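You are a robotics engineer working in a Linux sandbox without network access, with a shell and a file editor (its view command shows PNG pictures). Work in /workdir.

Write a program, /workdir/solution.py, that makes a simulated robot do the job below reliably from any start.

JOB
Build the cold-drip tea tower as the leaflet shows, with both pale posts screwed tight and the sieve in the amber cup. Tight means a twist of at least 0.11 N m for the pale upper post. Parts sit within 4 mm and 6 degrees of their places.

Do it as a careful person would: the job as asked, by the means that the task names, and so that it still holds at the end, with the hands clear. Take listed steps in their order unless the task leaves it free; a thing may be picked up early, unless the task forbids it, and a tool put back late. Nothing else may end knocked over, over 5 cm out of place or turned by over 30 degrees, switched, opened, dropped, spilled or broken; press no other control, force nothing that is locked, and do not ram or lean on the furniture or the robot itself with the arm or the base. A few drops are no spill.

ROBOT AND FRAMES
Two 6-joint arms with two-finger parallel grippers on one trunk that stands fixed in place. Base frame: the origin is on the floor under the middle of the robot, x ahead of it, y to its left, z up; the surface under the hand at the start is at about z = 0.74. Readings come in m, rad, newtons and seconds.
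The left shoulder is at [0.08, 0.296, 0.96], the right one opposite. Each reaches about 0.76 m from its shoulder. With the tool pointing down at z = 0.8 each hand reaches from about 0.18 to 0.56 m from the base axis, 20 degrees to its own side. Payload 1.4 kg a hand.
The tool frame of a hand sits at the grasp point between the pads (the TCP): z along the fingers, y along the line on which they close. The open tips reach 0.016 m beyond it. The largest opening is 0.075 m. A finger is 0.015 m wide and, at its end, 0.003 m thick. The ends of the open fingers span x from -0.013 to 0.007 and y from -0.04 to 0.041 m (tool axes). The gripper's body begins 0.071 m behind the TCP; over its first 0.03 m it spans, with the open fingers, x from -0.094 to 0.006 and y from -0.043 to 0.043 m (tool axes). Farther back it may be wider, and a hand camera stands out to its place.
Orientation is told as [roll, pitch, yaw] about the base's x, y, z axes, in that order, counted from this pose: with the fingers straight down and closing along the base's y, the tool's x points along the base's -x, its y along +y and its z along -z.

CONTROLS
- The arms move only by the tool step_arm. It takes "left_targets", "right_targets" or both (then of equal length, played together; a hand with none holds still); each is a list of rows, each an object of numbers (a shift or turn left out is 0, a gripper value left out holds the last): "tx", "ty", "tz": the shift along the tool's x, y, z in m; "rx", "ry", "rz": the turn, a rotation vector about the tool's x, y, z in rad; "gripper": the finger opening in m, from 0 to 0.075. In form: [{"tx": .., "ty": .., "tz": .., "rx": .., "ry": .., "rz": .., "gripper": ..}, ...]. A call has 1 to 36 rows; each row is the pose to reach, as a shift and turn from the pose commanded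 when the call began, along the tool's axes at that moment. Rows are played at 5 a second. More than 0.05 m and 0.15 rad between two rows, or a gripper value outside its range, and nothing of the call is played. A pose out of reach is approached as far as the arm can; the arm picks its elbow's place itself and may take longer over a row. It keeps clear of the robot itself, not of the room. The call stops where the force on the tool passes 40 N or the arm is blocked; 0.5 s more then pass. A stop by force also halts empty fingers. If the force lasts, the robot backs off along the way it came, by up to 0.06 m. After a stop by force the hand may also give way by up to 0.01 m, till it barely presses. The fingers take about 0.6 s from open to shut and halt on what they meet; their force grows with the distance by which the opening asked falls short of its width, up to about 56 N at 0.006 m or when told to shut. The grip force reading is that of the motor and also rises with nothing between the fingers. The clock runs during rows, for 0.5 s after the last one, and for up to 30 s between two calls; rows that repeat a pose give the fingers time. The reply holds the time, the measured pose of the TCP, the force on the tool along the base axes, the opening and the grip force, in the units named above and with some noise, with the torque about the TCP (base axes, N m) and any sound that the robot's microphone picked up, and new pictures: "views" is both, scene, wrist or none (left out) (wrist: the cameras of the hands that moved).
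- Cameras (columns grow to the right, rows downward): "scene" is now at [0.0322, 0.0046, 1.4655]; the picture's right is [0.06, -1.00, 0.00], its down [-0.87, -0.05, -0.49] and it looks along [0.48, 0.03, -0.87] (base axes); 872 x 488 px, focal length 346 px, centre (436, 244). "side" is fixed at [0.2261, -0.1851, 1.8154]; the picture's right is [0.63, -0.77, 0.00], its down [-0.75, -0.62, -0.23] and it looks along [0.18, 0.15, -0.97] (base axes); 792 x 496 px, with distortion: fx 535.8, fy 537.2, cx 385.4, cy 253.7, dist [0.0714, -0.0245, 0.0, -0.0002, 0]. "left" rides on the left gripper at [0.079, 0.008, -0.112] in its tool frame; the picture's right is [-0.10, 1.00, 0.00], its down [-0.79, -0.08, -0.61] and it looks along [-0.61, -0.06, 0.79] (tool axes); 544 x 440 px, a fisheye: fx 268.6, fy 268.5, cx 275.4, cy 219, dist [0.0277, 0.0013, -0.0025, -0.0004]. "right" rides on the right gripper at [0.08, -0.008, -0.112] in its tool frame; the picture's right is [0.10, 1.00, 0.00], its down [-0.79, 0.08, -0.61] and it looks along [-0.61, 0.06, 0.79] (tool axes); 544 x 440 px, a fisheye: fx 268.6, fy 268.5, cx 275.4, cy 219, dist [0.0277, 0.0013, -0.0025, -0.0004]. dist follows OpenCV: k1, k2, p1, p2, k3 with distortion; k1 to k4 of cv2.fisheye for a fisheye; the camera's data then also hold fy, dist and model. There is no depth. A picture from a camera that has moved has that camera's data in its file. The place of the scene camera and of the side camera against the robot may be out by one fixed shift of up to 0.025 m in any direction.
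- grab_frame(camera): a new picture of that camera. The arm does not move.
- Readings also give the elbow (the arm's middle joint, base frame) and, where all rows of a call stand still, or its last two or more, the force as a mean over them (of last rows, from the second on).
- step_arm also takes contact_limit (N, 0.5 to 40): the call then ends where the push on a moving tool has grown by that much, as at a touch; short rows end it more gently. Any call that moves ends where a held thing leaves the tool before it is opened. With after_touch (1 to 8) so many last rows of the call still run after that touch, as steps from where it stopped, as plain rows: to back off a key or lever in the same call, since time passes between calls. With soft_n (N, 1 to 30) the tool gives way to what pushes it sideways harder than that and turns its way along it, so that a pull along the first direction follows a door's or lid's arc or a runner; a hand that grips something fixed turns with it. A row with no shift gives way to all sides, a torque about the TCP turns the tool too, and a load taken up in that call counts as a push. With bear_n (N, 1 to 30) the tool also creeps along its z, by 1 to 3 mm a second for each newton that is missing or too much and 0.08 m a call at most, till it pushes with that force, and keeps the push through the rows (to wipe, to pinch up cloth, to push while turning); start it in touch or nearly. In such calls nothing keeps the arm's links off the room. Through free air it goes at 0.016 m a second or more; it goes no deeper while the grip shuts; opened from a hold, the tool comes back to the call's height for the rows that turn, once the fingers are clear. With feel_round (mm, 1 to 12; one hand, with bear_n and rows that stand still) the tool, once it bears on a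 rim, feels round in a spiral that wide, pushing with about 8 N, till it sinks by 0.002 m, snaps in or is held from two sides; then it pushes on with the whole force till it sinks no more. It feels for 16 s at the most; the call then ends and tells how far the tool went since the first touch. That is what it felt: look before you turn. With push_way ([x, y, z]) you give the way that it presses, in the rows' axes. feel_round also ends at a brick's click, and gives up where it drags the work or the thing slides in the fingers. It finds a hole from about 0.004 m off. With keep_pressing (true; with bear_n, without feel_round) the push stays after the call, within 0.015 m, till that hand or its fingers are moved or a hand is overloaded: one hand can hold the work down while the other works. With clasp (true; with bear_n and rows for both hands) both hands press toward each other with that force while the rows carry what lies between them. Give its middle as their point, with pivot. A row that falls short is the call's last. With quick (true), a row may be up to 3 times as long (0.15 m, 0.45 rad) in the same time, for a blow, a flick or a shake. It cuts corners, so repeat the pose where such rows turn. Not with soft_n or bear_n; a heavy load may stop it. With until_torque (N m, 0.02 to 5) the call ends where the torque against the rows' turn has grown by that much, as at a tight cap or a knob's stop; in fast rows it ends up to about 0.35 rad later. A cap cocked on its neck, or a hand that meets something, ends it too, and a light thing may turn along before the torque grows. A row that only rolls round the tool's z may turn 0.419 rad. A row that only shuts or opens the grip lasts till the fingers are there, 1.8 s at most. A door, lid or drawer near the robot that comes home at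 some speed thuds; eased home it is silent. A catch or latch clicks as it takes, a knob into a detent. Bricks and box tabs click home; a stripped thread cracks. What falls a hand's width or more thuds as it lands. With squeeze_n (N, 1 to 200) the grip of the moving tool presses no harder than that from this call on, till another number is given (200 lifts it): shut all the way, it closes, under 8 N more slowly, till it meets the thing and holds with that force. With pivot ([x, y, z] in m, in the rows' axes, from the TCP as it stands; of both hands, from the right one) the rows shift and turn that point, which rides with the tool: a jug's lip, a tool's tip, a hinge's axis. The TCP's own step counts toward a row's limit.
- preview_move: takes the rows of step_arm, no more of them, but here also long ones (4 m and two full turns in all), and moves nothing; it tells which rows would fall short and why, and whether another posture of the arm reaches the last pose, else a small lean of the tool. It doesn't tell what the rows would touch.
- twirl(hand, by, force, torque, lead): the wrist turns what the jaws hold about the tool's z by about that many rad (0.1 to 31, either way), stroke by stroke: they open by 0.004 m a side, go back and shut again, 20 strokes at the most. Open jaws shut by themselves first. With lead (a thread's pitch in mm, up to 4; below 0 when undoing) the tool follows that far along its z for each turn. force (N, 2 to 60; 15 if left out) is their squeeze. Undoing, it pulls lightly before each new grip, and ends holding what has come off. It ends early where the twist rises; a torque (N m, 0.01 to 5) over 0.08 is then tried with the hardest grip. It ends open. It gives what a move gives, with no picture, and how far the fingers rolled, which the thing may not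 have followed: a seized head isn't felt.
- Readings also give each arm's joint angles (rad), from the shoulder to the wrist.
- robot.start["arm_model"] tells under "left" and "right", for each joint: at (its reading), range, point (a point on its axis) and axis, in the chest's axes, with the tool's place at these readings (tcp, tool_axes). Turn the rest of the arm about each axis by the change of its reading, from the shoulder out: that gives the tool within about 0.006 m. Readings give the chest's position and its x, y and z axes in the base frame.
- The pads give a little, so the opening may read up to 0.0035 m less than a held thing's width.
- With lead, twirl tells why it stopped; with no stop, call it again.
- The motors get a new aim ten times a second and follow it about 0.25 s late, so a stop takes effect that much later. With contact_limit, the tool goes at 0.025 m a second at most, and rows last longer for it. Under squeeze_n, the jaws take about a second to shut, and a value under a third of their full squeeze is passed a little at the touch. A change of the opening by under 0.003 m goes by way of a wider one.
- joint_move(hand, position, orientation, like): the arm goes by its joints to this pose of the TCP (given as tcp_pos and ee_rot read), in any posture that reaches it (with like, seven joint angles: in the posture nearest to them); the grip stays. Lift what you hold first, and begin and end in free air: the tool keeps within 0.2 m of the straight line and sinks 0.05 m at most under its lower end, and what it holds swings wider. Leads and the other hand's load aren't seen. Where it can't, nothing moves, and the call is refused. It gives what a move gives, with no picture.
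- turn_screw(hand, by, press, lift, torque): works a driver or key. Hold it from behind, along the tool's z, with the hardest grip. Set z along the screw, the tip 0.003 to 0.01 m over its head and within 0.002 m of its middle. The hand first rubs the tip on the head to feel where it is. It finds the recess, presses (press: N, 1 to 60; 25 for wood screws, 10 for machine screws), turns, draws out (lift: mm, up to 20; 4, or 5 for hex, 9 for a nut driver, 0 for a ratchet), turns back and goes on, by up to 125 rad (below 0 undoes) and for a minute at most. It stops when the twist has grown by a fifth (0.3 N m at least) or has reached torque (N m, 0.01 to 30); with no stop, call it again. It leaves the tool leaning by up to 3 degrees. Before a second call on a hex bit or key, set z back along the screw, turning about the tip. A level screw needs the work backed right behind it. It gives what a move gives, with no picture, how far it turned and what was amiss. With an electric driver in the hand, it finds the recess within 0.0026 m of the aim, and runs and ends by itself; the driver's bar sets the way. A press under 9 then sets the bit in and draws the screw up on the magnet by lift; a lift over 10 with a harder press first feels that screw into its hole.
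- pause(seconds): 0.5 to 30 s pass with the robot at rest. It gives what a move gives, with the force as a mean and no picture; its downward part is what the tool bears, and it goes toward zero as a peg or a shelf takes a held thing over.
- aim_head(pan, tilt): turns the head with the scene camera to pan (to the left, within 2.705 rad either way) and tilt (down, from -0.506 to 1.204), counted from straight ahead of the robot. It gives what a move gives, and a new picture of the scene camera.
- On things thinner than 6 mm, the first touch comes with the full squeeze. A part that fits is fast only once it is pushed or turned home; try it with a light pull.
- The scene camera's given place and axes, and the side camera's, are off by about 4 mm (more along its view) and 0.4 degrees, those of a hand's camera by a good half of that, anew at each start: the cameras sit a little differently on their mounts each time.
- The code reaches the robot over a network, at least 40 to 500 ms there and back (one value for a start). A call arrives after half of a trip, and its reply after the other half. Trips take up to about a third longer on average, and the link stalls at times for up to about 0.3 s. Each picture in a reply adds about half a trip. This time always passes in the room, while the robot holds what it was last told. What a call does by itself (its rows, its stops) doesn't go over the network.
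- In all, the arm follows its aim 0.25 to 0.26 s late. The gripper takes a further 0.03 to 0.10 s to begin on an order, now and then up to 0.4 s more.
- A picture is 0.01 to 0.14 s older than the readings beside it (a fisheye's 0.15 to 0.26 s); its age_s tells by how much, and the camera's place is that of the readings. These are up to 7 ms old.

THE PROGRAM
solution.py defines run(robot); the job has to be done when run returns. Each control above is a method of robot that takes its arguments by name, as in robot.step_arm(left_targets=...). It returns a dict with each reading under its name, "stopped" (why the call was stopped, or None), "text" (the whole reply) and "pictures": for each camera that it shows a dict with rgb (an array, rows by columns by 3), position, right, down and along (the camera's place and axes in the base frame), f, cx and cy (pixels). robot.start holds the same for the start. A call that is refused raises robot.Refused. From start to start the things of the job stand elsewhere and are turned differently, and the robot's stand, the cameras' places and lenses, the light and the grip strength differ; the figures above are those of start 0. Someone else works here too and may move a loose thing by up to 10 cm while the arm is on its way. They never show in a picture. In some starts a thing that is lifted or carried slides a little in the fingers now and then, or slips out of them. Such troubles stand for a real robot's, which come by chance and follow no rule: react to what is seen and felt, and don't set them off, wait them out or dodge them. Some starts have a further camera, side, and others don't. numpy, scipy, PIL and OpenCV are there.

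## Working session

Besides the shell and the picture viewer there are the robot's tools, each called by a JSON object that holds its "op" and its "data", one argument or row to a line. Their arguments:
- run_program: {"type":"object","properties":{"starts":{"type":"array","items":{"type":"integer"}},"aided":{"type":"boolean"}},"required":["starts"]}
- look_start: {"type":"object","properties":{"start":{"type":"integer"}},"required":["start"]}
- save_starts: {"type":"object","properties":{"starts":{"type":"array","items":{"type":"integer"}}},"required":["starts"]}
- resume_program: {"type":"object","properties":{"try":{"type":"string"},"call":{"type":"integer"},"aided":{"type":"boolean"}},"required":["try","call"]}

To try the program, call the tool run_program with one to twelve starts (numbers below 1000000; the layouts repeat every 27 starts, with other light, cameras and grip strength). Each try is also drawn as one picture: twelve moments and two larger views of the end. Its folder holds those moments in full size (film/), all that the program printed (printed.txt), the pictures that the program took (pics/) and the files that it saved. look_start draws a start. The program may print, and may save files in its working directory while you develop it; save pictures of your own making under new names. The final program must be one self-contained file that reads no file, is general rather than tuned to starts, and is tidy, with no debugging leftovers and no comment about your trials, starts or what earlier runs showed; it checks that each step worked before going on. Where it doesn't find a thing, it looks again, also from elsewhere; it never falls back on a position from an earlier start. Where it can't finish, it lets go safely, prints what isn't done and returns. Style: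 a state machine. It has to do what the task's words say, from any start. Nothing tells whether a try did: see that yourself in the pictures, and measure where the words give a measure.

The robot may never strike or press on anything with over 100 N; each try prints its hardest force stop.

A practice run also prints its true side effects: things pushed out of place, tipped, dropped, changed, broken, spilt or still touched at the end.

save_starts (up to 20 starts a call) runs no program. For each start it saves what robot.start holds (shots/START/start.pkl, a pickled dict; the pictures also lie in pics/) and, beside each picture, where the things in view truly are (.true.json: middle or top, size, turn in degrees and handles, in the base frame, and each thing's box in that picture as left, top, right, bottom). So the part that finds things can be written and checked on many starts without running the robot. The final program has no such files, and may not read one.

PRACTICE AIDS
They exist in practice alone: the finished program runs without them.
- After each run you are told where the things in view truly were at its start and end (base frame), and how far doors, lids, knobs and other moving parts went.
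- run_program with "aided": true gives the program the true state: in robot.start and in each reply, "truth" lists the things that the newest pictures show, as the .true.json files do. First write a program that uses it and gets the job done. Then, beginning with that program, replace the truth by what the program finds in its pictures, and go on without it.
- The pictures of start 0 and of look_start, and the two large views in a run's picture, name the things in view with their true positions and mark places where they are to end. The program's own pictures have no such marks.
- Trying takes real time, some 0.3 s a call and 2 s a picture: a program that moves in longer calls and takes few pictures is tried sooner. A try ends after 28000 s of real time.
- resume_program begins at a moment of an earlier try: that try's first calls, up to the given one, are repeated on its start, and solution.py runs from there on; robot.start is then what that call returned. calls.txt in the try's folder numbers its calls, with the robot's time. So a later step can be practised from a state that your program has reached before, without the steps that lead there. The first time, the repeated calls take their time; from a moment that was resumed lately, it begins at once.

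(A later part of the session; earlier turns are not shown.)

```bash
cd /workdir; cat mod/d_vision.py mod/d_search.py
```

```text
from c_belief import *

# ---------------------------------------------------------------- matching shapes to pictures


class View:
    """A picture with the camera that took it."""

    def __init__(self, picture, camera):
        self.camera, self.rgb = camera, picture["rgb"]
        self.focal = np.array([picture["f"], picture.get("fy", picture["f"])])
        self.centre = np.array([picture["cx"], picture["cy"]])
        self.fisheye = picture["dist"] if picture.get("model") == "fisheye" else None
        self.image = cv2.GaussianBlur(self.rgb.astype(np.float32), (0, 0), 0.6)
        lit = cv2.morphologyEx((self.rgb.max(2) > 12).astype(np.uint8), cv2.MORPH_CLOSE, np.ones((9, 9)))
        self.valid = cv2.erode(lit, np.ones((7, 7)), borderValue=0)

    def pixels(self, points):
        """Where points, given in the camera's frame, show in the picture."""
        if self.fisheye is None:
            return points[..., :2] / np.maximum(points[..., 2:], 1e-3) * self.focal + self.centre
        r = norm(points[..., :2]) + 1e-12
        angle = np.minimum(np.arctan2(r, points[..., 2]), 1.6)
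        bent = angle * np.polyval([*self.fisheye[::-1], 1], angle * angle)
        return points[..., :2] * (bent / r)[..., None] * self.focal + self.centre

    def sample(self, image, pixels, how=cv2.INTER_LINEAR):
        if not pixels.size:
            return np.zeros(pixels.shape[:-1] + image.shape[2:])
        grid = np.clip(pixels, -9, 9999).reshape(len(pixels), -1, 2).astype(np.float32)
        return cv2.remap(image, grid, None, how).reshape(pixels.shape[:-1] + image.shape[2:])

    def shows(self, pixels):
        return self.sample(self.valid, pixels, cv2.INTER_NEAREST) > 0

    def evidence(self, low, high, tone=None):
        """How much each pixel of a window looks like an edge.

        There is one map for each of eight directions, then sixteen more for outlines of a tone, if one is given.
        """
        window = self.image[low[1]:high[1], low[0]:high[0]]
        level = 8 * (cv2.blur(window.mean(2), (5, 5))[..., None] + 30)
        across, down = (cv2.Sobel(window, cv2.CV_32F, k, 1 - k) / level for k in (1, 0))
        ways = [(np.cos(angle), np.sin(angle)) for angle in np.arange(8, dtype=np.float32) * np.float32(np.pi / 8)]
        size = np.array([norm(c * across + s * down) for c, s in ways])
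        size = np.maximum(size - np.roll(size, 4, 0), 0)
        maps = list(size / (size + 0.04))
        if tone is not None:
            agrees = [np.sign((c * across + s * down) @ tone.astype(np.float32)) for c, s in ways]
            maps += [m * (0.7 + k * a) for k in (0.3, -0.3) for m, a in zip(maps[:8], agrees)]
        return np.array([cv2.GaussianBlur(m, (0, 0), 1.0) - 0.6 * cv2.blur(m, (13, 13)) for m in maps])


def blocked(shape, T, points, eye, margin):
    """Which lines of sight from an eye to points pass through a shape at pose T."""
    points, eye = apply(inv(T), points), apply(inv(T), eye[None])
    way, length = unit(eye - points) + 1e-9, norm(eye - points)
    a, b = (shape.low - 2 * MM - points) / way, (shape.high + 2 * MM - points) / way
    near, far = np.maximum(np.minimum(a, b).max(1), 2 * MM), np.minimum(np.maximum(a, b).min(1), length)
    hit = near < far
    if hit.any():
        steps = np.linspace(near[hit], far[hit], int(min(60, (far - near).max() / (2 * MM) + 2)), axis=1)
        clear = shape.distance(points[hit, None] + steps[..., None] * way[hit, None])
        hit[hit] = (clear < np.minimum(margin, 0.1 * steps - 0.8 * MM)).any(1)
    return hit


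def hidden(points, eye, screens, balls):
    """Which points an eye can't see behind screens (shape, pose, margin) or spheres (centres, radii)."""
    centres, radii = balls
    outside = norm(centres - eye) > radii + 0.02
    centres, radii = centres[outside] - eye, radii[outside]
    way = unit(points - eye)
    depth = np.clip(way @ centres.T, 0, norm(points - eye)[:, None])
    out = (norm(depth[..., None] * way[:, None] - centres) < radii).any(1)
    for shape, T, margin in screens:
        if not out.all():
            out[~out] = blocked(shape, T, points[~out], eye, margin)
    return out


class Match:
    """A shape's edges laid over a view; finds the small move of the shape that fits them best.

    A move is a shift and a turn about the shape's origin, in the room's axes, relative to the camera.
    """

    def __init__(self, view, shape, T, screens, balls):
        self.view, self.camera = view, view.camera.world()
        eye = self.camera[:3, 3]
        rows = shape.edges(apply(inv(T), eye[None])[0])
        apart = shape.spacing * MM * view.focal[0] / norm(apply(T, shape.middle[None])[0] - eye)
        rows = rows[::max(1, int(2.5 / apart))]
        points = apply(T, rows[:, :3])
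        seen = view.shows(view.pixels(apply(inv(self.camera), points)))
        own = [(shape, T, -0.4 * MM)] if shape.opaque else []
        seen[seen] = ~hidden(points[seen], eye, own + screens, balls)
        self.rows, self.share = rows[seen], rows[seen, 12].sum() / (rows[:, 12].sum() + 1e-9)
        self.weight, self.tone, self.outline = self.rows[:, 12], self.rows[:, 9:12], self.rows[:, 13]
        self.usable = self.weight.sum() > 8
        self.start = T

    def layout(self, move):
        """Pixels, outward normals and the pixels' derivatives by a further move."""
        T = nudge(self.start, move)
        to_camera = inv(self.camera)
        points = apply(to_camera @ T, self.rows[:, :3])
        pixels = self.view.pixels(points)
        slope = (self.view.pixels(points[:, None] + 1e-5 * to_camera[:3, :3].T) - pixels[:, None]) / 1e-5
        slope = np.swapaxes(slope, 1, 2)
        lever, tangent, outward = (self.rows[:, k:k + 3] @ T[:3, :3].T for k in (0, 3, 6))
        normal = unit((slope @ tangent[..., None])[:, ::-1, 0] * [-1, 1])
        normal *= np.where(((slope @ outward[..., None])[..., 0] * normal).sum(1) < 0, -1, 1)[:, None]
        return pixels, normal, np.concatenate([slope, np.cross(lever[:, None], slope)], 2)

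    def search(self, cov, count=3):
        """The most promising moves within a covariance, by sampling."""
        pixels, normal, J = self.layout(np.zeros(6))
        across = (normal[..., None] * J).sum(1)
        stiffness = across.T @ across / len(across)
        extent = np.sqrt(np.abs(np.linalg.eigvals(cov @ stiffness)))
        if extent.max() < 0.6:
            return [np.zeros(6)]
        pick = RANDOM.permutation(len(pixels))[:110]
        pixels, normal, J, weight = pixels[pick], normal[pick], J[pick], self.weight[pick]
        border = 3.5 * np.sqrt(((J @ cov) * J).sum(2).max()) + 8
        low = np.maximum(pixels.min(0) - border, 0).astype(int)
        high = np.minimum(pixels.max(0) + border, self.view.valid.shape[::-1]).astype(int)
        tone = unit(self.tone.sum(0))
        maps = self.view.evidence(low, high, tone)
        layer = np.round(np.arctan2(normal[:, 1], normal[:, 0]) / (np.pi / 8)).astype(int) % 16
        layer = np.where(self.tone[pick] @ tone < 0.7, layer % 8, layer + 8)
        precision = np.linalg.inv(cov)

        def score(moves):
            at = (moves @ J.reshape(-1, 6).T).reshape(len(moves), -1, 2) + (pixels - low + 0.5)
            at = np.clip(at.astype(int), 0, high - low - 1)
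            fit = maps[layer, at[..., 1], at[..., 0]] @ weight / weight.sum()
            return 120 * fit - 0.5 * ((moves @ precision) * moves).sum(1)

        def draw(cov, n):
            return RANDOM.standard_normal((n, 6)) @ np.linalg.cholesky(cov).T

        moves = draw(1.7 * cov, int(np.clip(25 * np.prod(1 + extent / 1.2), 300, 15000)))
        for step in (1.5, 1.0, 0.6, 0.4):
            best = moves[np.argsort(-score(moves))[:60]]
            jitter = np.linalg.inv(2 * precision + stiffness / step ** 2)
            moves = np.vstack([best, np.repeat(best, 10, 0) + draw(jitter, 600)])
        moves, chosen = moves[np.argsort(-score(moves))[:200]], []
        while len(moves) and len(chosen) < count:
            chosen.append(moves[0])
            moves = moves[(((moves - moves[0]) @ stiffness) * (moves - moves[0])).sum(1) > 1.5 ** 2]
        return chosen

    def offsets(self, pixels, normal, reach):
        """How far along each normal the picture's edge lies, and how clear it is."""
        steps = np.arange(-reach - 1.5, reach + 1.6, 0.5)
        sideways = np.array([-1.0, 0.0, 1.0])[:, None] * normal[:, None, None, ::-1] * [-1, 1]
        grid = pixels[:, None, None] + steps[:, None, None] * normal[:, None, None] + sideways
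        profile = self.view.sample(self.view.image, grid).mean(2)
        slope = profile[:, 2:] - profile[:, :-2]
        size = norm(slope)
        clear = size / (profile[:, 1:-1].mean(2) + 30)
        clear = np.clip((clear - 0.012) / (clear + 0.04), 0, 1)
        clear *= np.where((slope * self.tone[:, None]).sum(2) < 0, 0.5, 1)
        peak = (size[:, 1:-1] >= size[:, :-2]) & (size[:, 1:-1] > size[:, 2:])
        merit = peak * clear[:, 1:-1] * np.exp(-0.5 * (steps[2:-2] / (0.7 * reach)) ** 2)
        i, k = np.arange(len(pixels)), merit.argmax(1) + 1
        a, b, c = size[i, k - 1], size[i, k], size[i, k + 1]
        offset = steps[k + 1] + np.clip(0.25 * (a - c) / np.minimum(a - 2 * b + c, -1e-6), -0.5, 0.5)
        return offset, clear[i, k] * (merit.max(1) > 0)

    def refine(self, move, cov):
        """Settles a move on the edges; gives it with its information, its gradient and the share that fits."""
        precision = np.linalg.inv(cov)
        for reach, scale in ((3.0, 1.6), (2.0, 1.0), (1.5, 0.7), (1.5, 0.6)):
            pixels, normal, J = self.layout(move)
            offset, clear = self.offsets(pixels, normal, reach)
            J = np.c_[(normal[..., None] * J).sum(1), self.outline]
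            step = np.zeros(7)
            for _ in range(3):
                fits = 1 / (1 + ((offset - J @ step) / scale) ** 2) ** 2
                w = self.weight * clear * fits / 0.35 ** 2 / (1 + self.weight.sum() / 60)
                H, g = J.T @ (w[:, None] * J), J.T @ (w * offset)
                H[6, 6] += 1 / 0.25 ** 2
                step = np.linalg.solve(H + np.pad(precision, (0, 1)), g - np.r_[precision @ move, 0])
            move = move + step[:6]
        g = g[:6] - H[:6, 6] * g[6] / H[6, 6]
        H = H[:6, :6] - np.outer(H[:6, 6], H[:6, 6]) / H[6, 6]
        found = np.minimum(2 * clear, 1) * np.exp(-0.5 * ((offset - J @ step) / 0.6) ** 2)
        return Fit(move, H, g + H @ (move - step[:6]), found @ self.weight / self.weight.sum(),
                   move @ precision @ move, self.share, pixels, found)

    def best(self, cov):
        cov = cov + 1e-12 * np.eye(6)
        fits = [self.refine(move, cov) for move in [np.zeros(6)] + self.search(cov)]
        return max(fits, key=lambda fit: 80 * fit.quality - 0.5 * fit.surprise)


Fit = collections.namedtuple("Fit", "move information pull quality surprise share pixels found")


class Scene:
    """The things, hands and cameras of the room, kept in line with the pictures."""

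    def __init__(self, start):
        self.belief = Belief()
        self.hands = {side: Hand(self.belief, side, start) for side in SIDE}
        self.head = Body(self.belief, "scene").put(picture_pose(start["pictures"]["scene"]), spread(14, 14, 0.5, 0.5))
        self.things, self.wall = [], 0.66

    def other(self, hand):
        return next(h for h in self.hands.values() if h is not hand)

    def add(self, name, shape):
        self.things.append(Body(self.belief, name, shape))
        return self.things[-1]

    def placed(self):
        return [thing for thing in self.things if thing.known()]

    def covers(self, but=None, hands=None):
        """What can hide a thing: screens (shape, pose, margin) and spheres. Only the sieve is sought through glass."""
        glass, hands = () if but and but.shape is SIEVE else GLASS, hands or self.hands.values()
        screens = [(t.shape, t.world(), 0.5 * MM) for t in self.placed()
                   if t is not but and (t.shape.opaque or t.shape in glass)]
        screens += [(PLATE, np.eye(4), 0.0)] + [screen for hand in hands for screen in hand.screens(hand.world())]
        balls = [hand.balls(hand.true_q()) for hand in hands]
        return screens, [np.concatenate(part) for part in zip(*balls)]

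    def find_mount(self, hand, view):
        """Corrects where a hand's camera sits by the outlines of its open fingers."""
        for pad, T in zip(hand.pads, hand.finger_poses(hand.world())):
            pad.put(T, spread(0.1, 0.1, 0, 0), hand)
        return self.observe([view], hand.pads, ([], (np.zeros((0, 3)), np.zeros(0))))

    def observe(self, views, things, covers=None):
        """Corrects the belief by these things' edges in these views; gives the fit of each pair in sight."""
        belief = self.belief
        mean, cov = belief.mean.copy(), belief.cov.copy()
        factors, fits = {}, {}
        for _, thing, view in itertools.product(range(2), things, views):
            T = thing.world()
            match = Match(view, thing.shape, T, *(covers or self.covers(thing)))
            if not match.usable:
                continue
            A = adjoint(np.eye(3), -T[:3, 3]) @ (thing.motion() - view.camera.motion())
            fit = fits[thing, view] = match.best(A @ belief.cov @ A.T * (4 if (thing, view) in factors else 1))
            factors.pop((thing, view), None)
            if fit.quality > thing.shape.good_fit:
                information = A.T @ fit.information @ A
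                factors[thing, view] = information, A.T @ fit.pull + information @ (belief.mean - mean)
            information = sum((f[0] for f in factors.values()), np.zeros_like(cov))
            posterior = np.linalg.solve(np.eye(len(mean)) + cov @ information, cov)
            belief.cov = (posterior + posterior.T) / 2
            belief.mean = mean + belief.cov @ sum((f[1] for f in factors.values()), np.zeros_like(mean))
        return fits
from d_vision import *

# ---------------------------------------------------------------- finding things anywhere on the table

GROUND = np.stack(np.meshgrid(np.arange(0.1, 0.95, 0.003), np.arange(-0.62, 0.85, 0.003), TABLE), -1)[:, :, 0]


@functools.cache
def templates(shape):
    """A shape's edges, as Shape.edges gives them, by the azimuth and elevation of the eye."""
    table = np.zeros((1 if len(shape.tilts) > 1 else 18, 15, 48, 14), np.float32)
    for i, j in np.ndindex(table.shape[:2]):
        eye = shape.middle + (turn(2, i * 20 * DEG) @ turn(1, (j + 0.5) * 12 * DEG))[:3, 2] * 0.6
        rows = shape.edges(eye)
        if shape.opaque:
            rows = rows[~blocked(shape, np.eye(4), rows[:, :3], eye, -0.4 * MM)]
        weights = np.cumsum(rows[:, 12])
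        table[i, j] = rows[np.searchsorted(weights, (np.arange(48) + 0.5) / 48 * weights[-1])]
        outside = unit(table[i, j, :, 6:9]) * 3 * MM + table[i, j, :, :3]
        table[i, j, :, 13] *= ~blocked(shape, np.eye(4), 2 * outside - eye, eye, 0.0)
    return table


def hull(shape):
    return np.vstack([shape.curves[:, :3], np.zeros(3)])


def resting(shape, seeds):
    """Poses on the table from rows of the middle's x and y, the yaw and the index of a tilt."""
    leaning = turn(0, shape.tilts) @ shift(*-shape.middle)
    heights, k = -apply(leaning, hull(shape))[..., 2].min(1), seeds[:, 3].astype(int)
    return shift(seeds[:, 0], seeds[:, 1], TABLE + heights[k]) @ turn(2, seeds[:, 2]) @ leaning[k]


def middle(shape, T):
    return apply(T, shape.middle[None])[..., 0, :]


class Search:
    """Looks through one view for shapes at rest on the table, by their colours and their edges."""

    def __init__(self, scene, view):
        self.scene, self.view = scene, view
        self.all_edges = np.minimum(view.evidence((0, 0), view.valid.shape[::-1]), 0.33) * view.valid
        logs = np.log(view.image + 6)
        colour = np.dstack([logs.mean(2), logs[..., 0] - logs[..., 1], logs[..., 2] - logs[..., 1]])
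        below = view.sample(colour, self.project(GROUND[::3, ::3])).reshape(-1, 3)
        wood = below[(below[:, 0] > 3.6) & (below[:, 1] > 0.05) & (below[:, 1] - below[:, 2] > 0.3)]
        colour -= np.median(wood, 0) if len(wood) > 100 else colour.mean((0, 1))
        self.likeness = {}
        for name, numbers in COLOURS.items():
            mean, tolerance = np.reshape(np.float32(numbers), (2, 3))
            alike = np.exp(-0.5 * norm((colour - mean) / tolerance) ** 2)
            self.likeness[name] = cv2.GaussianBlur(alike, (0, 0), 1) * view.valid

    def project(self, points):
        return self.view.pixels(apply(inv(self.view.camera.world()), points))

    def unexplained(self):
        """The edge maps without the edges of the things that are known."""
        mask, eye = np.ones_like(self.view.valid), self.view.camera.world()[None, :3, 3]
        for thing in self.scene.placed():
            if len(thing.shape.curves):
                T = thing.world()
                rows = thing.shape.edges(apply(inv(T), eye)[0])
                half = rows[:, None, 3:6] * np.array([[-0.6], [0.6]]) * thing.shape.spacing * MM
                ends = np.clip(self.project(apply(T, rows[:, None, :3] + half)), -99, 999)
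                cv2.polylines(mask, list(np.round(ends).astype(np.int32)), False, 0, 4)
        return self.all_edges * mask

    def sights(self, shape, edges):
        """Lines of sight to busy spots that have a shape's colour and aren't taken by a known thing."""
        busy = cv2.GaussianBlur(np.maximum(edges.max(0) - 0.12, 0), (0, 0), 4) + 0.003
        weight = self.view.sample(self.likeness[shape.marks[0][0]] * busy, self.project(GROUND)).ravel() + 1e-12
        points = GROUND.reshape(-1, 3)[RANDOM.choice(len(weight), 5000, p=weight / weight.sum(dtype=float))]
        screens, balls = self.scene.covers()
        screens = [s for s in screens if s[0] not in FIXTURES or s[0] is shape]
        screens += [(t.shape, t.world(), 3 * MM) for t in self.scene.placed() if t.shape.marks and not t.shape.opaque]
        eye = self.view.camera.world()[:3, 3]
        return points[~hidden(points, eye, screens, balls)] - eye

    def painted(self, shape, T):
        """How well the marks of a shape at these poses have their colours, from 0 to 1."""
        C = np.float32(inv(self.view.camera.world()) @ T)
        shown = [self.view.sample(self.likeness[colour], self.view.pixels(apply(C, np.float32(points))))
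                 for colour, points in shape.marks]
        return np.mean([np.minimum(2.5 * likeness, 1).mean(1) for likeness in shown], 0)

    def score(self, shape, T, edges):
        view, table, camera = self.view, templates(shape), self.view.camera.world()
        eye = unit(apply(inv(T), camera[None, :3, 3])[:, 0] - shape.middle)
        azimuth, elevation = np.arctan2(eye[:, 1], eye[:, 0]), np.arccos(eye[:, 2])
        C = np.float32(inv(camera) @ (T @ turn(2, azimuth) if len(table) == 1 else T))
        rows = table[np.round(azimuth / (20 * DEG)).astype(int) % len(table), (elevation / (12.01 * DEG)).astype(int)]
        points = apply(C, rows[..., :3])
        pixels = view.pixels(points)
        along, out = (view.pixels(points + 1e-3 * rows[..., k:k + 3] @ np.swapaxes(C[:, :3, :3], 1, 2)) - pixels
                      for k in (3, 6))
        layer = np.round(np.arctan2(along[..., 0], -along[..., 1]) / (np.pi / 8)).astype(int) % 8
        at = np.clip(np.round(pixels), 0, np.array(view.valid.shape[::-1]) - 1).astype(int)
        inner, outer = (view.sample(self.likeness[shape.marks[-1][0]], pixels + k * unit(out)) for k in (-2.5, 3))
        contrast = ((inner - outer) * rows[..., 13]).sum(1) / (rows[..., 13].sum(1) + 1)
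        contrast *= shape.marks[-1][0] != "maple"
        return 5 * edges[layer, at[..., 1], at[..., 0]].mean(1) + self.painted(shape, T) + contrast

    def candidates(self, shape, fallen, count=12000):
        """The likeliest poses of a shape, standing or fallen over."""
        edges, eye = self.unexplained(), self.view.camera.world()[:3, 3]
        rays = self.sights(shape, edges)
        if not len(rays) or fallen >= len(shape.tilts):
            return []
        rays, marks = RANDOM.choice(rays, count), RANDOM.choice(shape.marks[0][1], count)
        tilts = RANDOM.integers(1, len(shape.tilts), count) if fallen else np.zeros(count)
        seeds = np.c_[np.zeros((count, 2)), RANDOM.uniform(-np.pi, np.pi, count), tilts]
        marks = apply(resting(shape, seeds), marks[:, None])[:, 0]
        seeds[:, :2] = (eye + rays * (marks[:, 2:] - eye[2]) / rays[:, 2:] - marks)[:, :2]
        rough = self.painted(shape, resting(shape, seeds)) + RANDOM.uniform(0, 0.5, count)
        seeds = seeds[np.argsort(-rough)[:count // 2]]
        cell = np.array([0.012, 0.012, 0.4 if fallen or len(shape.tilts) == 1 else 99, 1])
        for step in np.array([6, 4, 2.5, 1.6, 1, 0]) * MM * (1 + shape.radius / 0.2):
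            seeds = seeds[np.argsort(-self.score(shape, resting(shape, seeds), edges))]
            firsts = np.unique(np.round(seeds / cell), axis=0, return_index=True)[1]
            seeds = seeds[np.sort(firsts)[:int(20 + 12 * step / MM)]]
            copies = np.repeat(seeds, 14 if step else 0, 0)
            seeds = np.vstack([seeds, copies + RANDOM.normal(size=copies.shape) * step * [1, 1, 1 / shape.radius, 0]])
        poses, chosen = resting(shape, seeds), []
        scores = self.score(shape, poses, edges)
        left = scores > scores[0] - 0.5
        while left.any() and len(chosen) < 4:
            k = left.argmax()
            chosen.append(poses[k])
            left &= (norm(seeds[:, :2] - seeds[k, :2]) > 0.02) | (poses[:, :3, 2] @ poses[k, :3, 2] < 0.9)
        return chosen


def settle(scene, shape, T, camera):
    """Slides a pose along the line of sight onto what lies under it; gives it with its covariance."""
    sight = middle(shape, T) - camera.world()[:3, 3]
    under = [t for t in scene.placed() if t.shape in (*FIXTURES, PLINTH)]

    def raised(height):
        return shift(*height * sight / sight[2]) @ T

    def over(floor, height):
        foot = apply(raised(floor), hull(shape))
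        foot = foot[foot[:, 2] < TABLE + floor + 0.011] * [1, 1, 0] + (TABLE + height) * UP
        return np.any([t.shape.distance(apply(inv(t.world()), foot)) < 2 * MM for t in under] + [foot[:, 0] < 0], 0)

    if shape in (PLINTH, BOARD, LEAFLET):
        cov = spread(4, 0.3, 0.1, 2)
    else:
        on_board, on_plinth = over(8 * MM, 4 * MM).mean(), over(25 * MM, 22 * MM).mean()
        level = not over(8 * MM, 12 * MM).any() and on_board in (0, 1) and lean(T) < 0.1 and shape is not DARK_POST
        T = raised(25 * MM if on_plinth > 0.6 and shape is not DARK_POST else 8 * MM if on_board > 0.5 else 0)
        cov = spread(3, 0.5, 0.3, 3) if level else spread(4, 4, 3 if lean(T) < 0.1 else 7, 6)
        if shape in (DARK_POST, PALE_POST) and lean(T) < 0.1:
            boards = [t.world() for t in under if t.shape is BOARD and on_board > 0.5]
            nearest = min(boards, key=lambda board: norm(board[:3, 3] - T[:3, 3]), default=T)
            T, cov[5, 5] = pose(upright(nearest)[:3, :3], T[:3, 3]), ((2 if boards else 12) * DEG) ** 2
    return T, cov


def sliding(camera, T):
    """How a thing that a camera sees on the table slides and turns with the camera's errors."""
    sight, slide = T[:3, 3] - camera.world()[:3, 3], np.diag([1.0, 1, 0, 0, 0, 1])
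    slide[:2, 2] = -sight[:2] / min(sight[2], -0.03)
    return adjoint(np.eye(3), T[:3, 3]) @ slide @ adjoint(np.eye(3), -T[:3, 3]) @ camera.motion()


FOUND, CONVINCING = 0.45, 0.62
Finding = collections.namedtuple("Finding", "merit sure base mean cov")


def judge(scene, searches, thing):
    """Fits a thing to the views and tells how well they bear it out; near views that show much of it count more."""
    fits = scene.observe([search.view for search in searches], [thing])
    T, rows = thing.world(), [(0.0, 0.02, 0.0, False)]
    for search in searches:
        if (thing, search.view) in fits:
            fit, view = fits[thing, search.view], search.view
            distance = norm(middle(thing.shape, T) - view.camera.world()[:3, 3])
            rows.append((fit.quality, (fit.share * view.focal[0] * MM / distance) ** 2,
                         search.painted(thing.shape, T[None])[0], distance < 7 * thing.shape.radius and fit.share > 0.4))
    quality, weight, painted, near = np.array(rows).T
    merit = np.average(quality, weights=weight) + 0.3 * (painted[weight >= 0.2 * weight.max()].max() - 1)
    merit -= 0.05 * (lean(T) > 0.3)
    sure = near.any() or merit > CONVINCING and lean(T) < 0.3
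    return Finding(merit, sure, thing.base, scene.belief.mean, scene.belief.cov)


def crowded(scene, thing):
    """Whether a thing would stick deep into another."""
    points = apply(thing.world(), thing.shape.spheres[:, :3])
    others = [t for t in scene.placed() if t is not thing and t.shape.marks and (t.shape is BOARD) == (thing.shape is BOARD)]
    return any((t.shape.distance(apply(inv(t.world()), points)) < 0).mean() > 0.15 for t in others)


def find(scene, searches, thing, hints=()):
    """Puts a thing at the pose that the views bear out best, or nowhere; tells whether that is sure.

    The hinted poses are tried first, then those that a search of each view gives.
    """
    belief, shape = scene.belief, thing.shape
    best = start = Finding(FOUND, False, None, belief.mean, belief.cov)

    def restore(finding):
        thing.base, thing.parent, belief.mean, belief.cov = finding.base, None, finding.mean.copy(), finding.cov.copy()

    def guesses():
        for T in hints:
            yield searches, T, spread(4, 3, 3, 4)
        for search, fallen in itertools.product(searches, (False, True)):
            if best.merit > CONVINCING and not fallen:
                return
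            for T in search.candidates(shape, fallen):
                if hints and shape in (PLINTH, BOARD) and hints[-1][:3, 0] @ T[:3, 0] < 0:
                    T = T @ turn(2, np.pi)
                yield sorted(searches, key=lambda s: s is not search), *settle(scene, shape, T, search.view.camera)

    restore(start)
    for order, T, cov in guesses():
        thing.put(T, cov, motion=sliding(order[0].view.camera, T))
        if not crowded(scene, thing):
            best = max(best, judge(scene, order, thing), key=lambda finding: finding.merit)
        restore(start)
    restore(best)
    log("find", thing.name, best.merit, best.sure, thing.known() and (np.round(middle(shape, thing.world()), 3), lean(thing.world()) / DEG))
    return best.sure


def align(scene, view):
    """Brings a hand's view in line with the known things, starting from whichever of them leads to the best fit."""
    belief, things = scene.belief, scene.placed()
    before, options = (belief.mean, belief.cov), []
    for first in things:
        if first.shape in (PLINTH, BOARD, YOKE):
            belief.mean, belief.cov = before
            fits = scene.observe([view], sorted(things, key=lambda t: norm(t.world()[:3, 3] - first.world()[:3, 3])))
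            options.append((sum((fit.quality - 0.4) * len(fit.found) for fit in fits.values()), belief.mean, belief.cov))
    _, belief.mean, belief.cov = max(options + [(0, *before)], key=lambda option: option[0])


def mount_fixture(scene, views, fixture):
    """Puts the rack or the stand on the board, and the way round, at which it shows best; tells whether it shows."""
    def quality(board, way):
        T = board.world() @ turn(2, way)
        matches = [Match(view, fixture.shape, T, *scene.covers(fixture)) for view in views]
        return sum((m.best(spread(1, 1, 0.5, 0.5)).quality - 0.4) * m.share for m in matches if m.usable)

    options = [(quality(t, way), t, way) for t in scene.placed() if t.shape is BOARD for way in (0, np.pi)]
    value, board, way = max(options, key=lambda option: option[0], default=(0, None, 0))
    if value > 0:
        fixture.put(board.world() @ turn(2, way), spread(0.5, 0.1, 0, 0.2), board)
    return value > 0.1
```

```bash
cd /workdir; cat mod/b_parts.py; cat mod/e_plan.py
```

```text
from b_shapes import *

# ---------------------------------------------------------------- the parts of the tower and what stands around

WAYS = 24
SPAN = 62


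def grips(width, heights, depths=(0,), x=0, azimuths=(0,), tilts=range(0, 136, 15)):
    """Manners of gripping across an upright axis at x: the tool's pose and the width between the pads.

    The axis crosses the pads at the given height, and by the given depth beyond the grasp point.
    """
    return [(tool_pose((x * MM, 0, z * MM), azimuth * DEG, tilt * DEG, spin) @ shift(-depth * MM / 3, 0, -depth * MM),
             width * MM)
            for z, depth, azimuth, tilt, spin in itertools.product(heights, depths, azimuths, tilts, (0, np.pi))
            if tilt or not spin]


def part(shape, manners, flats=WAYS, fold=WAYS, squeeze=25):
    """Makes a shape a part: it can be gripped from so many ways round, and fits its place in fold ways."""
    rounds = turn(2, np.arange(WAYS) * 2 * np.pi / WAYS)
    shape.grasps, shape.widths = np.array([rounds @ T for T, _ in manners]), np.array([w for _, w in manners])
    shape.fold, shape.squeeze = fold, squeeze
    shape.ways = np.arange(WAYS) % (WAYS // flats) == 0
    return shape


def make_plinth():
    shape = Shape("plinth", DARK, spacing=3).solid(0, 25, half=(85.5, 52.4)).solid(0, 5, half=(87, 54.5))
    shape.solid(25, 30, 32.3, hole=29.5)
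    shape.lathe([(0, 5), (0, 25.1, 0.3), (-9, 25.1)], 4, (85.5, 52.4))
    shape.lathe([(-9, 0), (0, 0, 0), (0, 2)], 4, (86, 54.1))
    shape.lathe([(32.3, 28), (32.3, 29.8, 0), (29.5, 29.8)], tone=BRASS)
    shape.lathe([(31, 25.1), (32.3, 25.1, 0), (32.3, 27)], tone=BRASS)
    shape.lathe([(32.3, 29.9), (29.5, 29.9, 0), (29.5, 25)], tone=BRASS)
    for x in (-SPAN, SPAN):
        shape.lathe([(9.5, 25.1), (7.5, 25.1, 0.5), (7.5, 9)], 4, at=(x, 0), tone=HOLLOW)
    return shape.paint("walnut", (-76, -45, -15, 15, 45, 76), (-43, -17, 17, 43), [25])


def make_beaker():
    shape = Shape("beaker", opaque=False, tilts=(0, 90), good_fit=0.45).solid(0, 58, 27.2, hole=25.2).solid(0, 3, 27.2)
    shape.lathe([(0, 0), (26.8, 0, 0.3), (27.2, 43.3, 0.8), (27.2, 51.3, 0.8), (27.2, 57.8, 0.3), (25.2, 57.8, 0.3),
                 (25.2, 3)])
    shape.paint("glass", (-14, 14), (-14, 14), (12, 28, 44))
    return part(shape, grips(54, (32, 44)))


def make_cup():
    shape = Shape("amber cup", AMBER, False, tilts=(0, 90, 78)).solid(22, 60, 26.7, hole=23.9).solid(0, 24, 20.7)
    shape.lathe([(0, 0), (16.5, 0, 0), (20.7, 6, 0), (20.7, 21.8, 0), (26.7, 21.8, 0), (26.7, 49.7, 0.6),
                 (26.7, 55.8, 0.6), (26.7, 59.7, 0.4), (23.9, 59.7, 0.4), (23.9, 22)])
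    shape.paint("amber", (-12, 12), (-12, 12), (12, 30, 48))
    return part(shape, grips(53, (38, 47), (0, 8)))


def make_flask():
    shape = Shape("blue flask", BLUE, False, tilts=(0, 90, 70, 50, 30))
    shape.solid(23.5, 72.6, 28.8, hole=25.8).solid(9.3, 26, 20.8).solid(0, 10, 4)
    shape.lathe([(0, 9.3), (17.2, 9.3, 0), (20.8, 13.6, 0), (20.8, 23.3, 0), (28.8, 23.3, 0), (28.8, 60.5, 0.6),
                 (28.8, 66.6, 0.6), (28.8, 72.5, 0.4), (25.8, 72.5, 0.4), (25.8, 24)])
    shape.paint("blue", (-13, 13), (-13, 13), (20, 40, 60))
    return part(shape, grips(57.5, (42, 54)))


def make_lid():
    shape = Shape("lid", tilts=(0, 142, 180), good_fit=0.38).solid(0, 6.6, 25).solid(6.6, 11, 28.9).solid(11, 27.6, 9.3)
    shape.lathe([(0, 0), (24.5, 0, 0), (25, 6.6, 0), (28.9, 6.6, 0.5), (28.9, 10.7, 0.6), (9, 12.6, 0.6),
                 (9.4, 26.3, 0.3), (7.9, 27.5, 0), (0, 27.5)])
    shape.paint("maple", (-15, 0, 15), (-15, 0, 15), [10])
    return part(shape, grips(18.5, (21, 23), (5, 8), tilts=(0, 15, 30, 45, 50, 54, 60, 75, 90)))


def make_sieve():
    shape = Shape("sieve", tilts=(0, 109), good_fit=0.45).solid(0, 3.5, 22.7).solid(3.5, 34.3, 2.9).solid(34.3, 49.5, 7)
    shape.lathe([(0, 0), (22.6, 0, 0.5), (22.6, 3.5, 0.6), (2.9, 3.5, 0), (2.9, 34.3)])
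    shape.lathe([(2.9, 34.3), (7, 34.3, 0), (7, 48.7, 0), (0, 48.7)], tone=DARK)
    shape.paint("black", (-2, 2), (-2, 2), (39, 45)).paint("white", (-12, 12), (-12, 12), [2])
    return part(shape, grips(14, (43,), (3, 7)))


def make_dark_post():
    shape = Shape("dark post", DARK, tilts=(0, 90)).solid(0, 16, half=(7, 7))
    shape.solid(16, 96.3, 10.5).solid(96.3, 121, 3.8)
    shape.lathe([(0, 0), (7, 0, 0.2), (7, 16)], 4, ribs=0.2)
    shape.lathe([(7, 16), (10.5, 16, 0.2), (10.5, 96.3, 0.3), (0, 96.3)], 8, ribs=0.2)
    shape.lathe([(10.5, 96.3), (3.65, 96.3, 0.6), (3.65, 118.6, 0), (2.5, 120.3, 0), (0, 120.3)], tone=NEUTRAL)
    shape.paint("walnut", (-4, 4), (-4, 4), (28, 48, 68, 88))
    return part(shape, grips(21, (60, 80)), 8, 4, 40)


def make_pale_post():
    shape = Shape("pale post", tilts=(0, 90)).solid(0, 77.6, 10.6).solid(77.6, 94, 3.8)
    shape.lathe([(0, 0), (11, 0, 0.5), (11, 13.6, 0.8), (11, 14.6)], tone=BRASS)
    shape.lathe([(10.5, 13.6), (10.5, 77.5, 0.4), (0, 77.5)], 8, ribs=0.3)
    shape.lathe([(10.5, 77.5), (3.8, 77.5, 0.6), (3.8, 90.5, 0), (2.6, 93.1, 0), (0, 93.1)], tone=BRASS)
    shape.paint("maple", (-4, 4), (-4, 4), (24, 46, 68))
    return part(shape, grips(21, (42, 60)), 8, WAYS, 40)


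def make_yoke():
    def off_bar(points):
        return (abs(points[:, 1]) > 12.4) | (abs(points[:, 0]) > SPAN)

    shape = Shape("yoke", DARK, good_fit=0.45).solid(0, 11.6, 29.9, hole=21.9)
    shape.lathe([(22, 0), (29.9, 0, 0.3), (29.9, 11.5, 0.3), (22, 11.5)], keep=off_bar)
    shape.lathe([(30, 11.5), (21.9, 11.5, 0.3), (21.9, 0, 0.3), (30, 0)])
    for k in (-1, 1):
        end = (k * SPAN, 0)
        shape.solid(0, 11.6, 14.4, hole=4.9, at=end).solid(0, 11.6, half=(14, 11.9), at=(k * 39, 0))
        shape.lathe([(5, 0), (14.4, 0, 0.3), (14.4, 11.5, 0.3), (5, 11.5)], at=end, keep=off_bar)
        shape.lathe([(14, 11.5), (4.9, 11.5, 0.6), (4.9, 0, 0.6), (14, 0)], at=end, tone=NEUTRAL)
        for y, (z, up) in itertools.product((-1, 1), ((0.3, -1), (11.2, 1))):
            shape.line((k * 29, y * 11.85, z), (k * 52, y * 11.85, z), ((0, y, 0), (0, 0, up)), crease=0.3)
    tilts = (0, 15, 30, 38, 45)
    manners = grips(59.5, (8.5, 10.5), (9,), 0, range(-50, 51, 10), tilts)
    manners += [m for x in (-SPAN, SPAN) for m in grips(28.7, (8.5, 10.5), (9,), x, range(-30, 31, 10), tilts)]
    manners += [m for x in (-48, 48) for m in grips(57, (8.5, 10.5), (9,), x, (80, 90, 100), (0, 15, 30, 45, 55))]
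    shape.paint("walnut", (-70, -52, -42, -32, 32, 42, 52, 70), (-7, 7), [9]).paint("walnut", (-9, 9), (-24, 24), [9])
    return part(shape, manners, 2, 2, 50)


def make_board():
    shape = Shape("board", WHITE, spacing=5).solid(0, 7.5, half=(135, 100))
    for k in (-1, 1):
        shape.solid(0, 10.6, half=(2, 99), at=(k * 132.2, 0)).solid(0, 10.6, half=(134, 2), at=(0, k * 97))
    shape.paint("white", (-122, -60, 0, 60, 122), (-87, -30, 30, 87), [8])
    return shape.lathe([(-9, 0), (0, 0, 0), (0, 10.6, 0), (-4, 10.6)], 4, (134.2, 99.1))


def make_rack():
    shape = Shape("rack", spacing=3).solid(8, 26, half=(49.7, 17.8), at=(-65, 65))
    return shape.lathe([(0, 8), (0, 25.7, 1), (-9, 25.7)], 4, (49.7, 17.8), (-65, 65))


def make_stand():
    shape = Shape("stand").solid(8, 19.5, 22.1, hole=8.8, at=(87.5, 47.2))
    return shape.lathe([(22.1, 8), (22.1, 19.1, 1), (8.8, 19.1, 1), (8.8, 8)], at=(87.5, 47.2))


def make_leaflet(top=53):
    shape = Shape("leaflet", opaque=False, spacing=8)
    for k in range(8):
        front = -96 + (top + 96) * k / 8
        shape.solid(33 * k, 33 * (k + 1), half=(210, (96 - front) / 2), at=(0, (96 + front) / 2))
    corners = np.array([(-210, -96, 4), (210, -96, 4), (210, top, 265), (-210, top, 265)])
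    face = unit((0, -261, top + 96))
    for a, b in zip(corners, np.roll(corners, -1, 0)):
        out = unit(np.cross(b - a, face))
        shape.line(a, b, (0.02 * out + face, 0.02 * out - face), tone=WHITE)
    for colour, xs, z in (("walnut", (118, 132, 180, 194), 22), ("walnut", (118, 132, 180, 194), 50),
                          ("white", (-200, -112, -8, 95), 15), ("white", (-200, -112, -8, 95, 200), 110),
                          ("white", (130, 165, 200), 250)):
        shape.paint(colour, xs, [-96 + (top + 96) * z / 265], [z])
    return shape


PLINTH, BEAKER, CUP, FLASK, LID, SIEVE = make_plinth(), make_beaker(), make_cup(), make_flask(), make_lid(), make_sieve()
DARK_POST, PALE_POST, YOKE = make_dark_post(), make_pale_post(), make_yoke()
BOARD, RACK, STAND, LEAFLET = make_board(), make_rack(), make_stand(), make_leaflet()
GLASS, FIXTURES = (BEAKER, CUP, FLASK), (BOARD, RACK, STAND)

# A step puts a part at a pose in the frame of the plinth or of parts of earlier steps, which it enters that deep.
Step = collections.namedtuple("Step", "name shape on at entry")
STEPS = [Step(name, shape, on, shift(x * MM, 0, z * MM), entry * MM) for name, shape, on, x, z, entry in (
    ("beaker", BEAKER, ("plinth",), 0, 26, 5),
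    ("first dark post", DARK_POST, ("plinth",), SPAN, 9.5, 16.5),
    ("second dark post", DARK_POST, ("plinth",), -SPAN, 9.5, 16.5),
    ("lower yoke", YOKE, ("first dark post", "second dark post"), 0, 96.3, 25),
    ("first pale post", PALE_POST, ("first dark post",), 0, 113.5, 8),
    ("second pale post", PALE_POST, ("second dark post",), 0, 113.5, 8),
    ("amber cup", CUP, ("lower yoke",), 0, -10, 22),
    ("sieve", SIEVE, ("amber cup",), 0, 26.3, 34),
    ("upper yoke", YOKE, ("first pale post", "second pale post"), 0, 77.6, 16),
    ("blue flask", FLASK, ("upper yoke",), 0, -11.5, 23),
    ("lid", LID, ("blue flask",), 0, 66, 7),
)]
SCREWED_DOWN = 108.4 * MM
from d_search import *

# ---------------------------------------------------------------- keeping clear of things

FAR, MARGIN, OPEN = 0.04, 0.018, 0.075
HIGH = TABLE + 0.145


class Space:
    """What one arm, with its opening and its load, has to keep clear of."""

    def __init__(self, scene, hand, gap, ignore=(), extra=(), alone=False):
        """extra lists further obstacles as (shape, pose); alone leaves out the other arm."""
        self.hand, self.gap, self.wall = hand, gap, scene.wall
        self.solids = [(t.shape, t.world()) for t in scene.placed() if t not in ignore and t is not hand.held]
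        self.solids += [(PLATE, np.eye(4)), *extra]
        other = scene.other(hand)
        self.others = None if alone else other.balls(other.true_q(), other.gap)
        self.load = hand.held and (hand.held.shape, hand.held.local())

    def spheres(self, q):
        centres, radii = self.hand.balls(q, self.gap)
        if self.load:
            shape, T = self.load
            carried = apply(links(self.hand.side, q)[-1] @ T, shape.spheres[:, :3])
            centres, radii = np.concatenate([centres, carried], -2), np.r_[radii, shape.spheres[:, 3]]
        return centres, radii

    def gaps(self, centres, radii):
        """The distance of each sphere from the nearest obstacle, up to FAR."""
        points, radii = centres.reshape(-1, 3), np.broadcast_to(radii, centres.shape[:-1]).ravel()
        least = np.minimum(np.minimum(points[:, 2] - TABLE, self.wall - points[:, 1]) - radii, FAR)
        reach = radii + FAR
        for shape, T in self.solids:
            local = (points - T[:3, 3]) @ T[:3, :3]
            outside = np.maximum(shape.low - local, local - shape.high)
            near = np.flatnonzero(np.maximum(np.maximum(outside[:, 0], outside[:, 1]), outside[:, 2]) < reach)
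            if len(near):
                least[near] = np.minimum(least[near], shape.distance(local[near]) - radii[near])
        if self.others:
            others, sizes = self.others
            inside = ((points > others.min(0) - 0.14) & (points < others.max(0) + 0.14)).all(1)
            for near in np.array_split(np.flatnonzero(inside), len(points) // 20000 + 1):
                apart = (cdist(points[near], others) - sizes).min(1) - radii[near]
                least[near] = np.minimum(least[near], apart - 0.008)
        return least.reshape(centres.shape[:-1])

    def clearance(self, q):
        return self.gaps(*self.spheres(q)).min(-1)

    def lowest(self, q):
        centres, radii = self.spheres(q)
        return (centres[..., 2] - radii).min(-1)

    def climb(self, q):
        """The joint angles with the tool straight above where it is at q, over all loose parts if it gets there."""
        rise, way = min(HIGH + 0.005 - self.lowest(q), 0.12), Way(self, q[None], MARGIN)
        for height in np.arange(rise, 0.005, -0.015):
            top = joints(self.hand.side, shift(z=height) @ links(self.hand.side, q)[-1])
            if joint_room(top) > 0.03 and way.free(q, top):
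                return top
        return q

    def route(self, goal):
        """Joint positions from where the arm is to the goal, with clear straight legs between; or None.

        An empty hand keeps above the loose parts where it can, since they may have been moved.
        """
        start = self.hand.true_q()
        if not self.load and abs(goal - start).max() > 0.1:
            nodes = Way(self, np.array([self.climb(start), self.climb(goal)]), MARGIN, HIGH).find()
            if nodes:
                return [start, *nodes, goal]
        ways = (Way(self, np.array([start, goal]), MARGIN * share).find() for share in (1, 0.7, 0.45))
        return next(filter(None, ways), None)

    def rate(self, poses, slack):
        """Rates sequences of tool poses (k, n, 4, 4): 0 is roomy, less is cramped, minus infinity impossible.

        A plan is made without slack, and is kept to as long as it is possible with slack.
        """
        q = joints(self.hand.side, poses)
        room = np.minimum(joint_room(q), joint_room(self.hand.reading(q))).min(1)
        rating = np.full(len(poses), -np.inf)
        reached = np.flatnonzero(room > (0.003 if slack else 0.02))
        for able in np.split(reached, range(200, len(reached), 200)) if len(reached) else ():
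            centres, radii = self.hand.balls(q[able], self.gap)
            gaps = self.gaps(centres, radii).min(1)
            finger = np.arange(len(radii)) >= len(radii) - 2 * len(FINGER.spheres)
            cramp = np.exp(-gaps / np.where(finger, 3 * MM, 8 * MM))
            cost = np.exp(-room[able] / 0.12) + 0.08 * cramp[:, finger].sum(1) + 2 * cramp[:, ~finger].max(1)
            rating[able] = np.where((gaps > np.where(finger, 1 * MM, 5 * MM) - slack * 3 * MM).all(1), -cost, -np.inf)
        return rating


class Way:
    """A search for straight legs between two joint positions, its tips, that keep a margin and stay over a floor.

    Near a tip the arm need only do as well as it does there.
    """

    LEVERS = np.array([0.7, 0.7, 0.5, 0.25, 0.2, 0.12])

    def __init__(self, space, tips, margin, floor=0.0):
        self.space, self.tips, self.margin, self.floor = space, tips, margin, floor
        self.gaps, self.lowest = space.gaps(*space.spheres(tips)), space.lowest(tips)

    def leg(self, a, b):
        return np.linspace(a, b, int(abs(b - a) @ self.LEVERS / 0.02) + 3)[1:]

    def clear(self, q):
        centres, radii = self.space.spheres(q)
        ease = 250 * self.margin ** 2 * norm(q - self.tips[:, None]) - 1.5 * MM
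        gaps = np.minimum((self.gaps[:, None] + ease[..., None]).min(0), self.margin)
        floor = np.minimum((self.lowest[:, None] + ease).min(0), self.floor) - 0.005
        return (self.space.gaps(centres, radii) > gaps).all(1) & ((centres[..., 2] - radii).min(1) > floor)

    def free(self, a, b):
        q = self.leg(a, b)
        return self.clear(q[::4]).all() and self.clear(q).all()

    def aim(self, q):
        """A random joint position to head for from q: a shift of the tool in, up and back, or a turn of all joints."""
        side = self.space.hand.side
        if RANDOM.random() < 0.5:
            T, far = links(side, q)[-1], RANDOM.exponential(0.05, 3)
            inward = unit((shoulder(side) - T[:3, 3]) * [1, 1, 0])
            return joints(side, shift(*far[0] * inward + far[1] * UP - far[2] * T[:3, 2] + RANDOM.normal(0, 0.03, 3)) @ T)
        detour = RANDOM.normal([0, -0.25, 0.1, 0, 0, 0], [0.3, 0.35, 0.35, 0.2, 0.2, 0.4]) * RANDOM.uniform(0.3, 1.6)
        detour[3] -= (detour[1] + detour[2]) * RANDOM.random() ** 0.3
        return np.clip(q + RANDOM.random() * (self.tips[RANDOM.integers(2)] - q) + detour, JOINT_LOW + 0.06, JOINT_HIGH - 0.06)

    def grow(self, tree, q):
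        """Adds to a tree of paths one that goes toward q as far as is clear; tells whether it got there."""
        path = tree[norm((np.array([path[-1] for path in tree]) - q) * self.LEVERS).argmin()]
        leg = self.leg(path[-1], q)[:40]
        leg = leg[np.logical_and.accumulate(self.clear(leg))]
        there = len(leg) and np.allclose(leg[-1], q)
        if there or len(leg) > 2:
            tree.append(path + [leg[-1 if there else -2]])
        return there

    def find(self):
        """Grows a tree from each tip until they meet; gives the path between the tips, or None."""
        if self.free(*self.tips):
            return list(self.tips)
        trees = [[[tip]] for tip in self.tips]
        for k in range(900):
            one, other = trees[k % 2], trees[1 - k % 2]
            q, size = self.aim(one[RANDOM.integers(len(one))][-1]), len(one)
            if joint_room(q) > 0.05:
                self.grow(one, q)
            if len(one) > size and self.grow(other, one[-1][-1]):
                return self.shorten(trees[0][-1] + trees[1][-1][-2::-1])
        return None

    def shorten(self, path):
        for cut in [True] * 25 + [False] * 25:
            if len(path) > 2:
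                i, j = np.sort(RANDOM.choice(len(path) - 1, 2, replace=False))
                a = path[i] + cut * RANDOM.random() * (path[i + 1] - path[i])
                b = path[j + 1] + cut * RANDOM.random() * (path[j] - path[j + 1])
                if (j - i > 1 or not cut or len(path) < 5) and self.free(a, b):
                    path = path[:i + 1] + [a, b] * cut + path[j + 1:]
        return path


BACK_OFF, LIFT = 0.06, 0.035


def opening(width):
    return min(width + 0.018, OPEN)


def access(scene, hand, part, T, tools, width, rise, slack=True):
    """Rates tool poses for taking a part at pose T or leaving it there."""
    coming = tools[:, None] @ shift(z=np.linspace(-BACK_OFF, 0, 5))
    rating = Space(scene, hand, opening(width), [part], [(part.shape, T)], alone=True).rate(coming, slack)
    for gap, heights, weight in (((width + opening(width)) / 2, (0,), 0.2), (width, (0, 0.5, 1), 0.5)):
        able = np.isfinite(rating)
        poses = shift(z=np.array(heights) * rise) @ tools[able, None]
        rating[able] += weight * Space(scene, hand, gap, [part], alone=True).rate(poses, slack)
    return rating


def grasp_ratings(scene, hand, part, T, rise, wanted):
    """Rates a part's wanted grasps, by manner and way, with the part at pose T."""
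    shape, table = part.shape, np.full(wanted.shape, -np.inf)
    for width in np.unique(shape.widths):
        chosen = wanted & (shape.widths == width)[:, None]
        table[chosen] = access(scene, hand, part, T, T @ shape.grasps[chosen], width, rise, False)
    return table


Option = collections.namedtuple("Option", "hand part ratings")
Transfer = collections.namedtuple("Transfer", "rating hand part grasp width")


def take_option(scene, hand, part, T, chance=0.0):
    """Rates all grasps for taking a part at pose T; those near its axis and from above are better.

    chance blurs the ratings, so that another grasp gets its turn.
    """
    shape = part.shape
    table = grasp_ratings(scene, hand, part, T, LIFT, np.ones((len(shape.grasps), 1), bool) & shape.ways)
    table -= 8 * norm(shape.grasps[..., :2, 3]) + 0.3 * (1 + shape.grasps[..., 2, 2])
    return Option(hand, part, table + chance * RANDOM.standard_normal(table.shape))


def transfer(scene, option, goal, rise):
    """The best grasp of an option by which its part can also be left at a goal."""
    hand, part, take = option
    shape, turns = part.shape, range(0, WAYS, WAYS // part.shape.fold)
    leave = grasp_ratings(scene, hand, part, goal, rise, np.any([np.roll(np.isfinite(take), k, 1) for k in turns], 0))
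    both = take + np.max([np.roll(leave, -k, 1) for k in turns], 0)
    manner, way = np.unravel_index(both.argmax(), both.shape)
    return Transfer(both.max(), hand, part, shape.grasps[manner, way], shape.widths[manner])


def delivery(scene, hand, goal, rise):
    """How well a hand can leave what it holds at a goal, and with which turn about the goal's axis."""
    part = hand.held
    turns = turn(2, np.arange(part.shape.fold) * 2 * np.pi / part.shape.fold)
    rating = access(scene, hand, part, goal, goal @ turns @ inv(part.local()), hand.gap, rise)
    return rating.max(), turns[rating.argmax()]


def free_places(scene, plinth, part, count):
    """Poses at which a part can rest on the table or on a board, near the plinth and clear of everything."""
    shape, n = part.shape, 1500
    tilts = [k for k, tilt in enumerate(shape.tilts) if (tilt == 0 and shape is not FLASK)
             or (tilt == 90 * DEG and (shape is FLASK or lean(part.world()) > 1))]
    y = plinth.world()[1, 3] + RANDOM.uniform(-0.33, 0.33, n)
    poses = resting(shape, np.c_[RANDOM.uniform(0.28, 0.58, n), y, RANDOM.uniform(-np.pi, np.pi, n), RANDOM.choice(tilts, n)])
    points, room = apply(poses, shape.spheres[:, :3]), np.full(n, FAR)
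    for thing in scene.placed():
        local = apply(inv(thing.world()), points)
        apart = thing.shape.distance(local)
        if thing.shape is BOARD:
            inside = (thing.shape.high[:2] - 0.005 - abs(local[..., :2])).min(-1)
            poses[inside.min(1) > 0, 2, 3] += 8 * MM
            apart = np.where(inside.min(1, keepdims=True) > 0, inside + 0.01, np.maximum(-inside - 0.005, 0))
        if thing is not part:
            room = np.minimum(room, (apart - shape.spheres[:, 3]).min(1))
    order = np.argsort(RANDOM.uniform(0, 0.02, n) - room)
    return poses[order[room[order] > 0.012][:count]]


def onward(scene, part, T, goal, rise):
    """How well a part that rests at pose T could be brought to a goal from there."""
    return max(transfer(scene, take_option(scene, hand, part, T), goal, rise).rating for hand in scene.hands.values())


def stroke_plan(scene, post):
    """The best way to turn a standing post clockwise: rating, hand, first grasp and the angle of a stroke."""
    shape, plans = post.shape, []
    for hand in scene.hands.values():
        table = grasp_ratings(scene, hand, post, upright(post.world()), 0.0, np.ones(shape.grasps.shape[:2], bool))
        for flats in range(1, 6):
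            worst = np.where(shape.ways, np.min([np.roll(table, k, 1) for k in range(3 * flats + 1)], 0), -np.inf)
            best = np.unravel_index(worst.argmax(), worst.shape)
            plans.append((worst[best] + np.log(flats), hand, shape.grasps[best], flats * np.pi / 4))
    return max(plans, key=lambda plan: plan[0])


def viewpoints(scene, hand, points, merit, distance, floor=0.0, extra=(), count=4000):
    """Joint angles from which a hand's camera sees the points well, best first.

    merit rates the directions from the points to the camera; extra lists spheres to keep clear of.
    """
    target, mount = points.mean(0), hand.camera.local()
    toward = target - shoulder(hand.side)
    tools = tool_pose(np.zeros(3), np.arctan2(toward[1], toward[0]) + RANDOM.uniform(-1.4, 1.4, count),
                      RANDOM.uniform(-0.3, 1.7, count), RANDOM.uniform(-1.9, 1.9, count))
    rays = unit(np.c_[RANDOM.uniform(-0.5, 0.5, count), RANDOM.uniform(-0.55, -0.1, count), np.ones(count)])
    cameras, far = tools @ mount, RANDOM.uniform(*distance, count)
    ways = -(cameras[:, :3, :3] @ rays[..., None])[..., 0]
    tools[:, :3, 3] = target + far[:, None] * ways - cameras[:, :3, 3]
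    q = joints(hand.side, tools)
    value = merit(ways) - 2 * far - 0.05 * norm(q - hand.q)
    order = np.flatnonzero(joint_room(q) > 0.1)
    space = Space(scene, hand, OPEN)
    order = order[space.lowest(q[order]) > floor]
    order = order[np.argsort(-value[order])][:500]
    space.others = [np.concatenate(part) for part in zip(space.others, *extra)]
    order = order[space.clearance(q[order]) > 0.02][:40]
    screens, balls = scene.covers(scene.other(hand).held, [scene.other(hand)])
    for k in order:
        camera = tools[k] @ mount
        spheres = [np.concatenate(part) for part in zip(balls, hand.balls(q[k]))]
        sight = unit(apply(inv(camera), points))
        covered = hidden(points, camera[:3, 3], screens + hand.screens(tools[k]), spheres)
        value[k] += 3 * ((sight[:, 2] > 0.6) & (abs(sight[:, 1]) < 0.68) & ~covered).mean()
    return q[order[np.argsort(-value[order])]]
```

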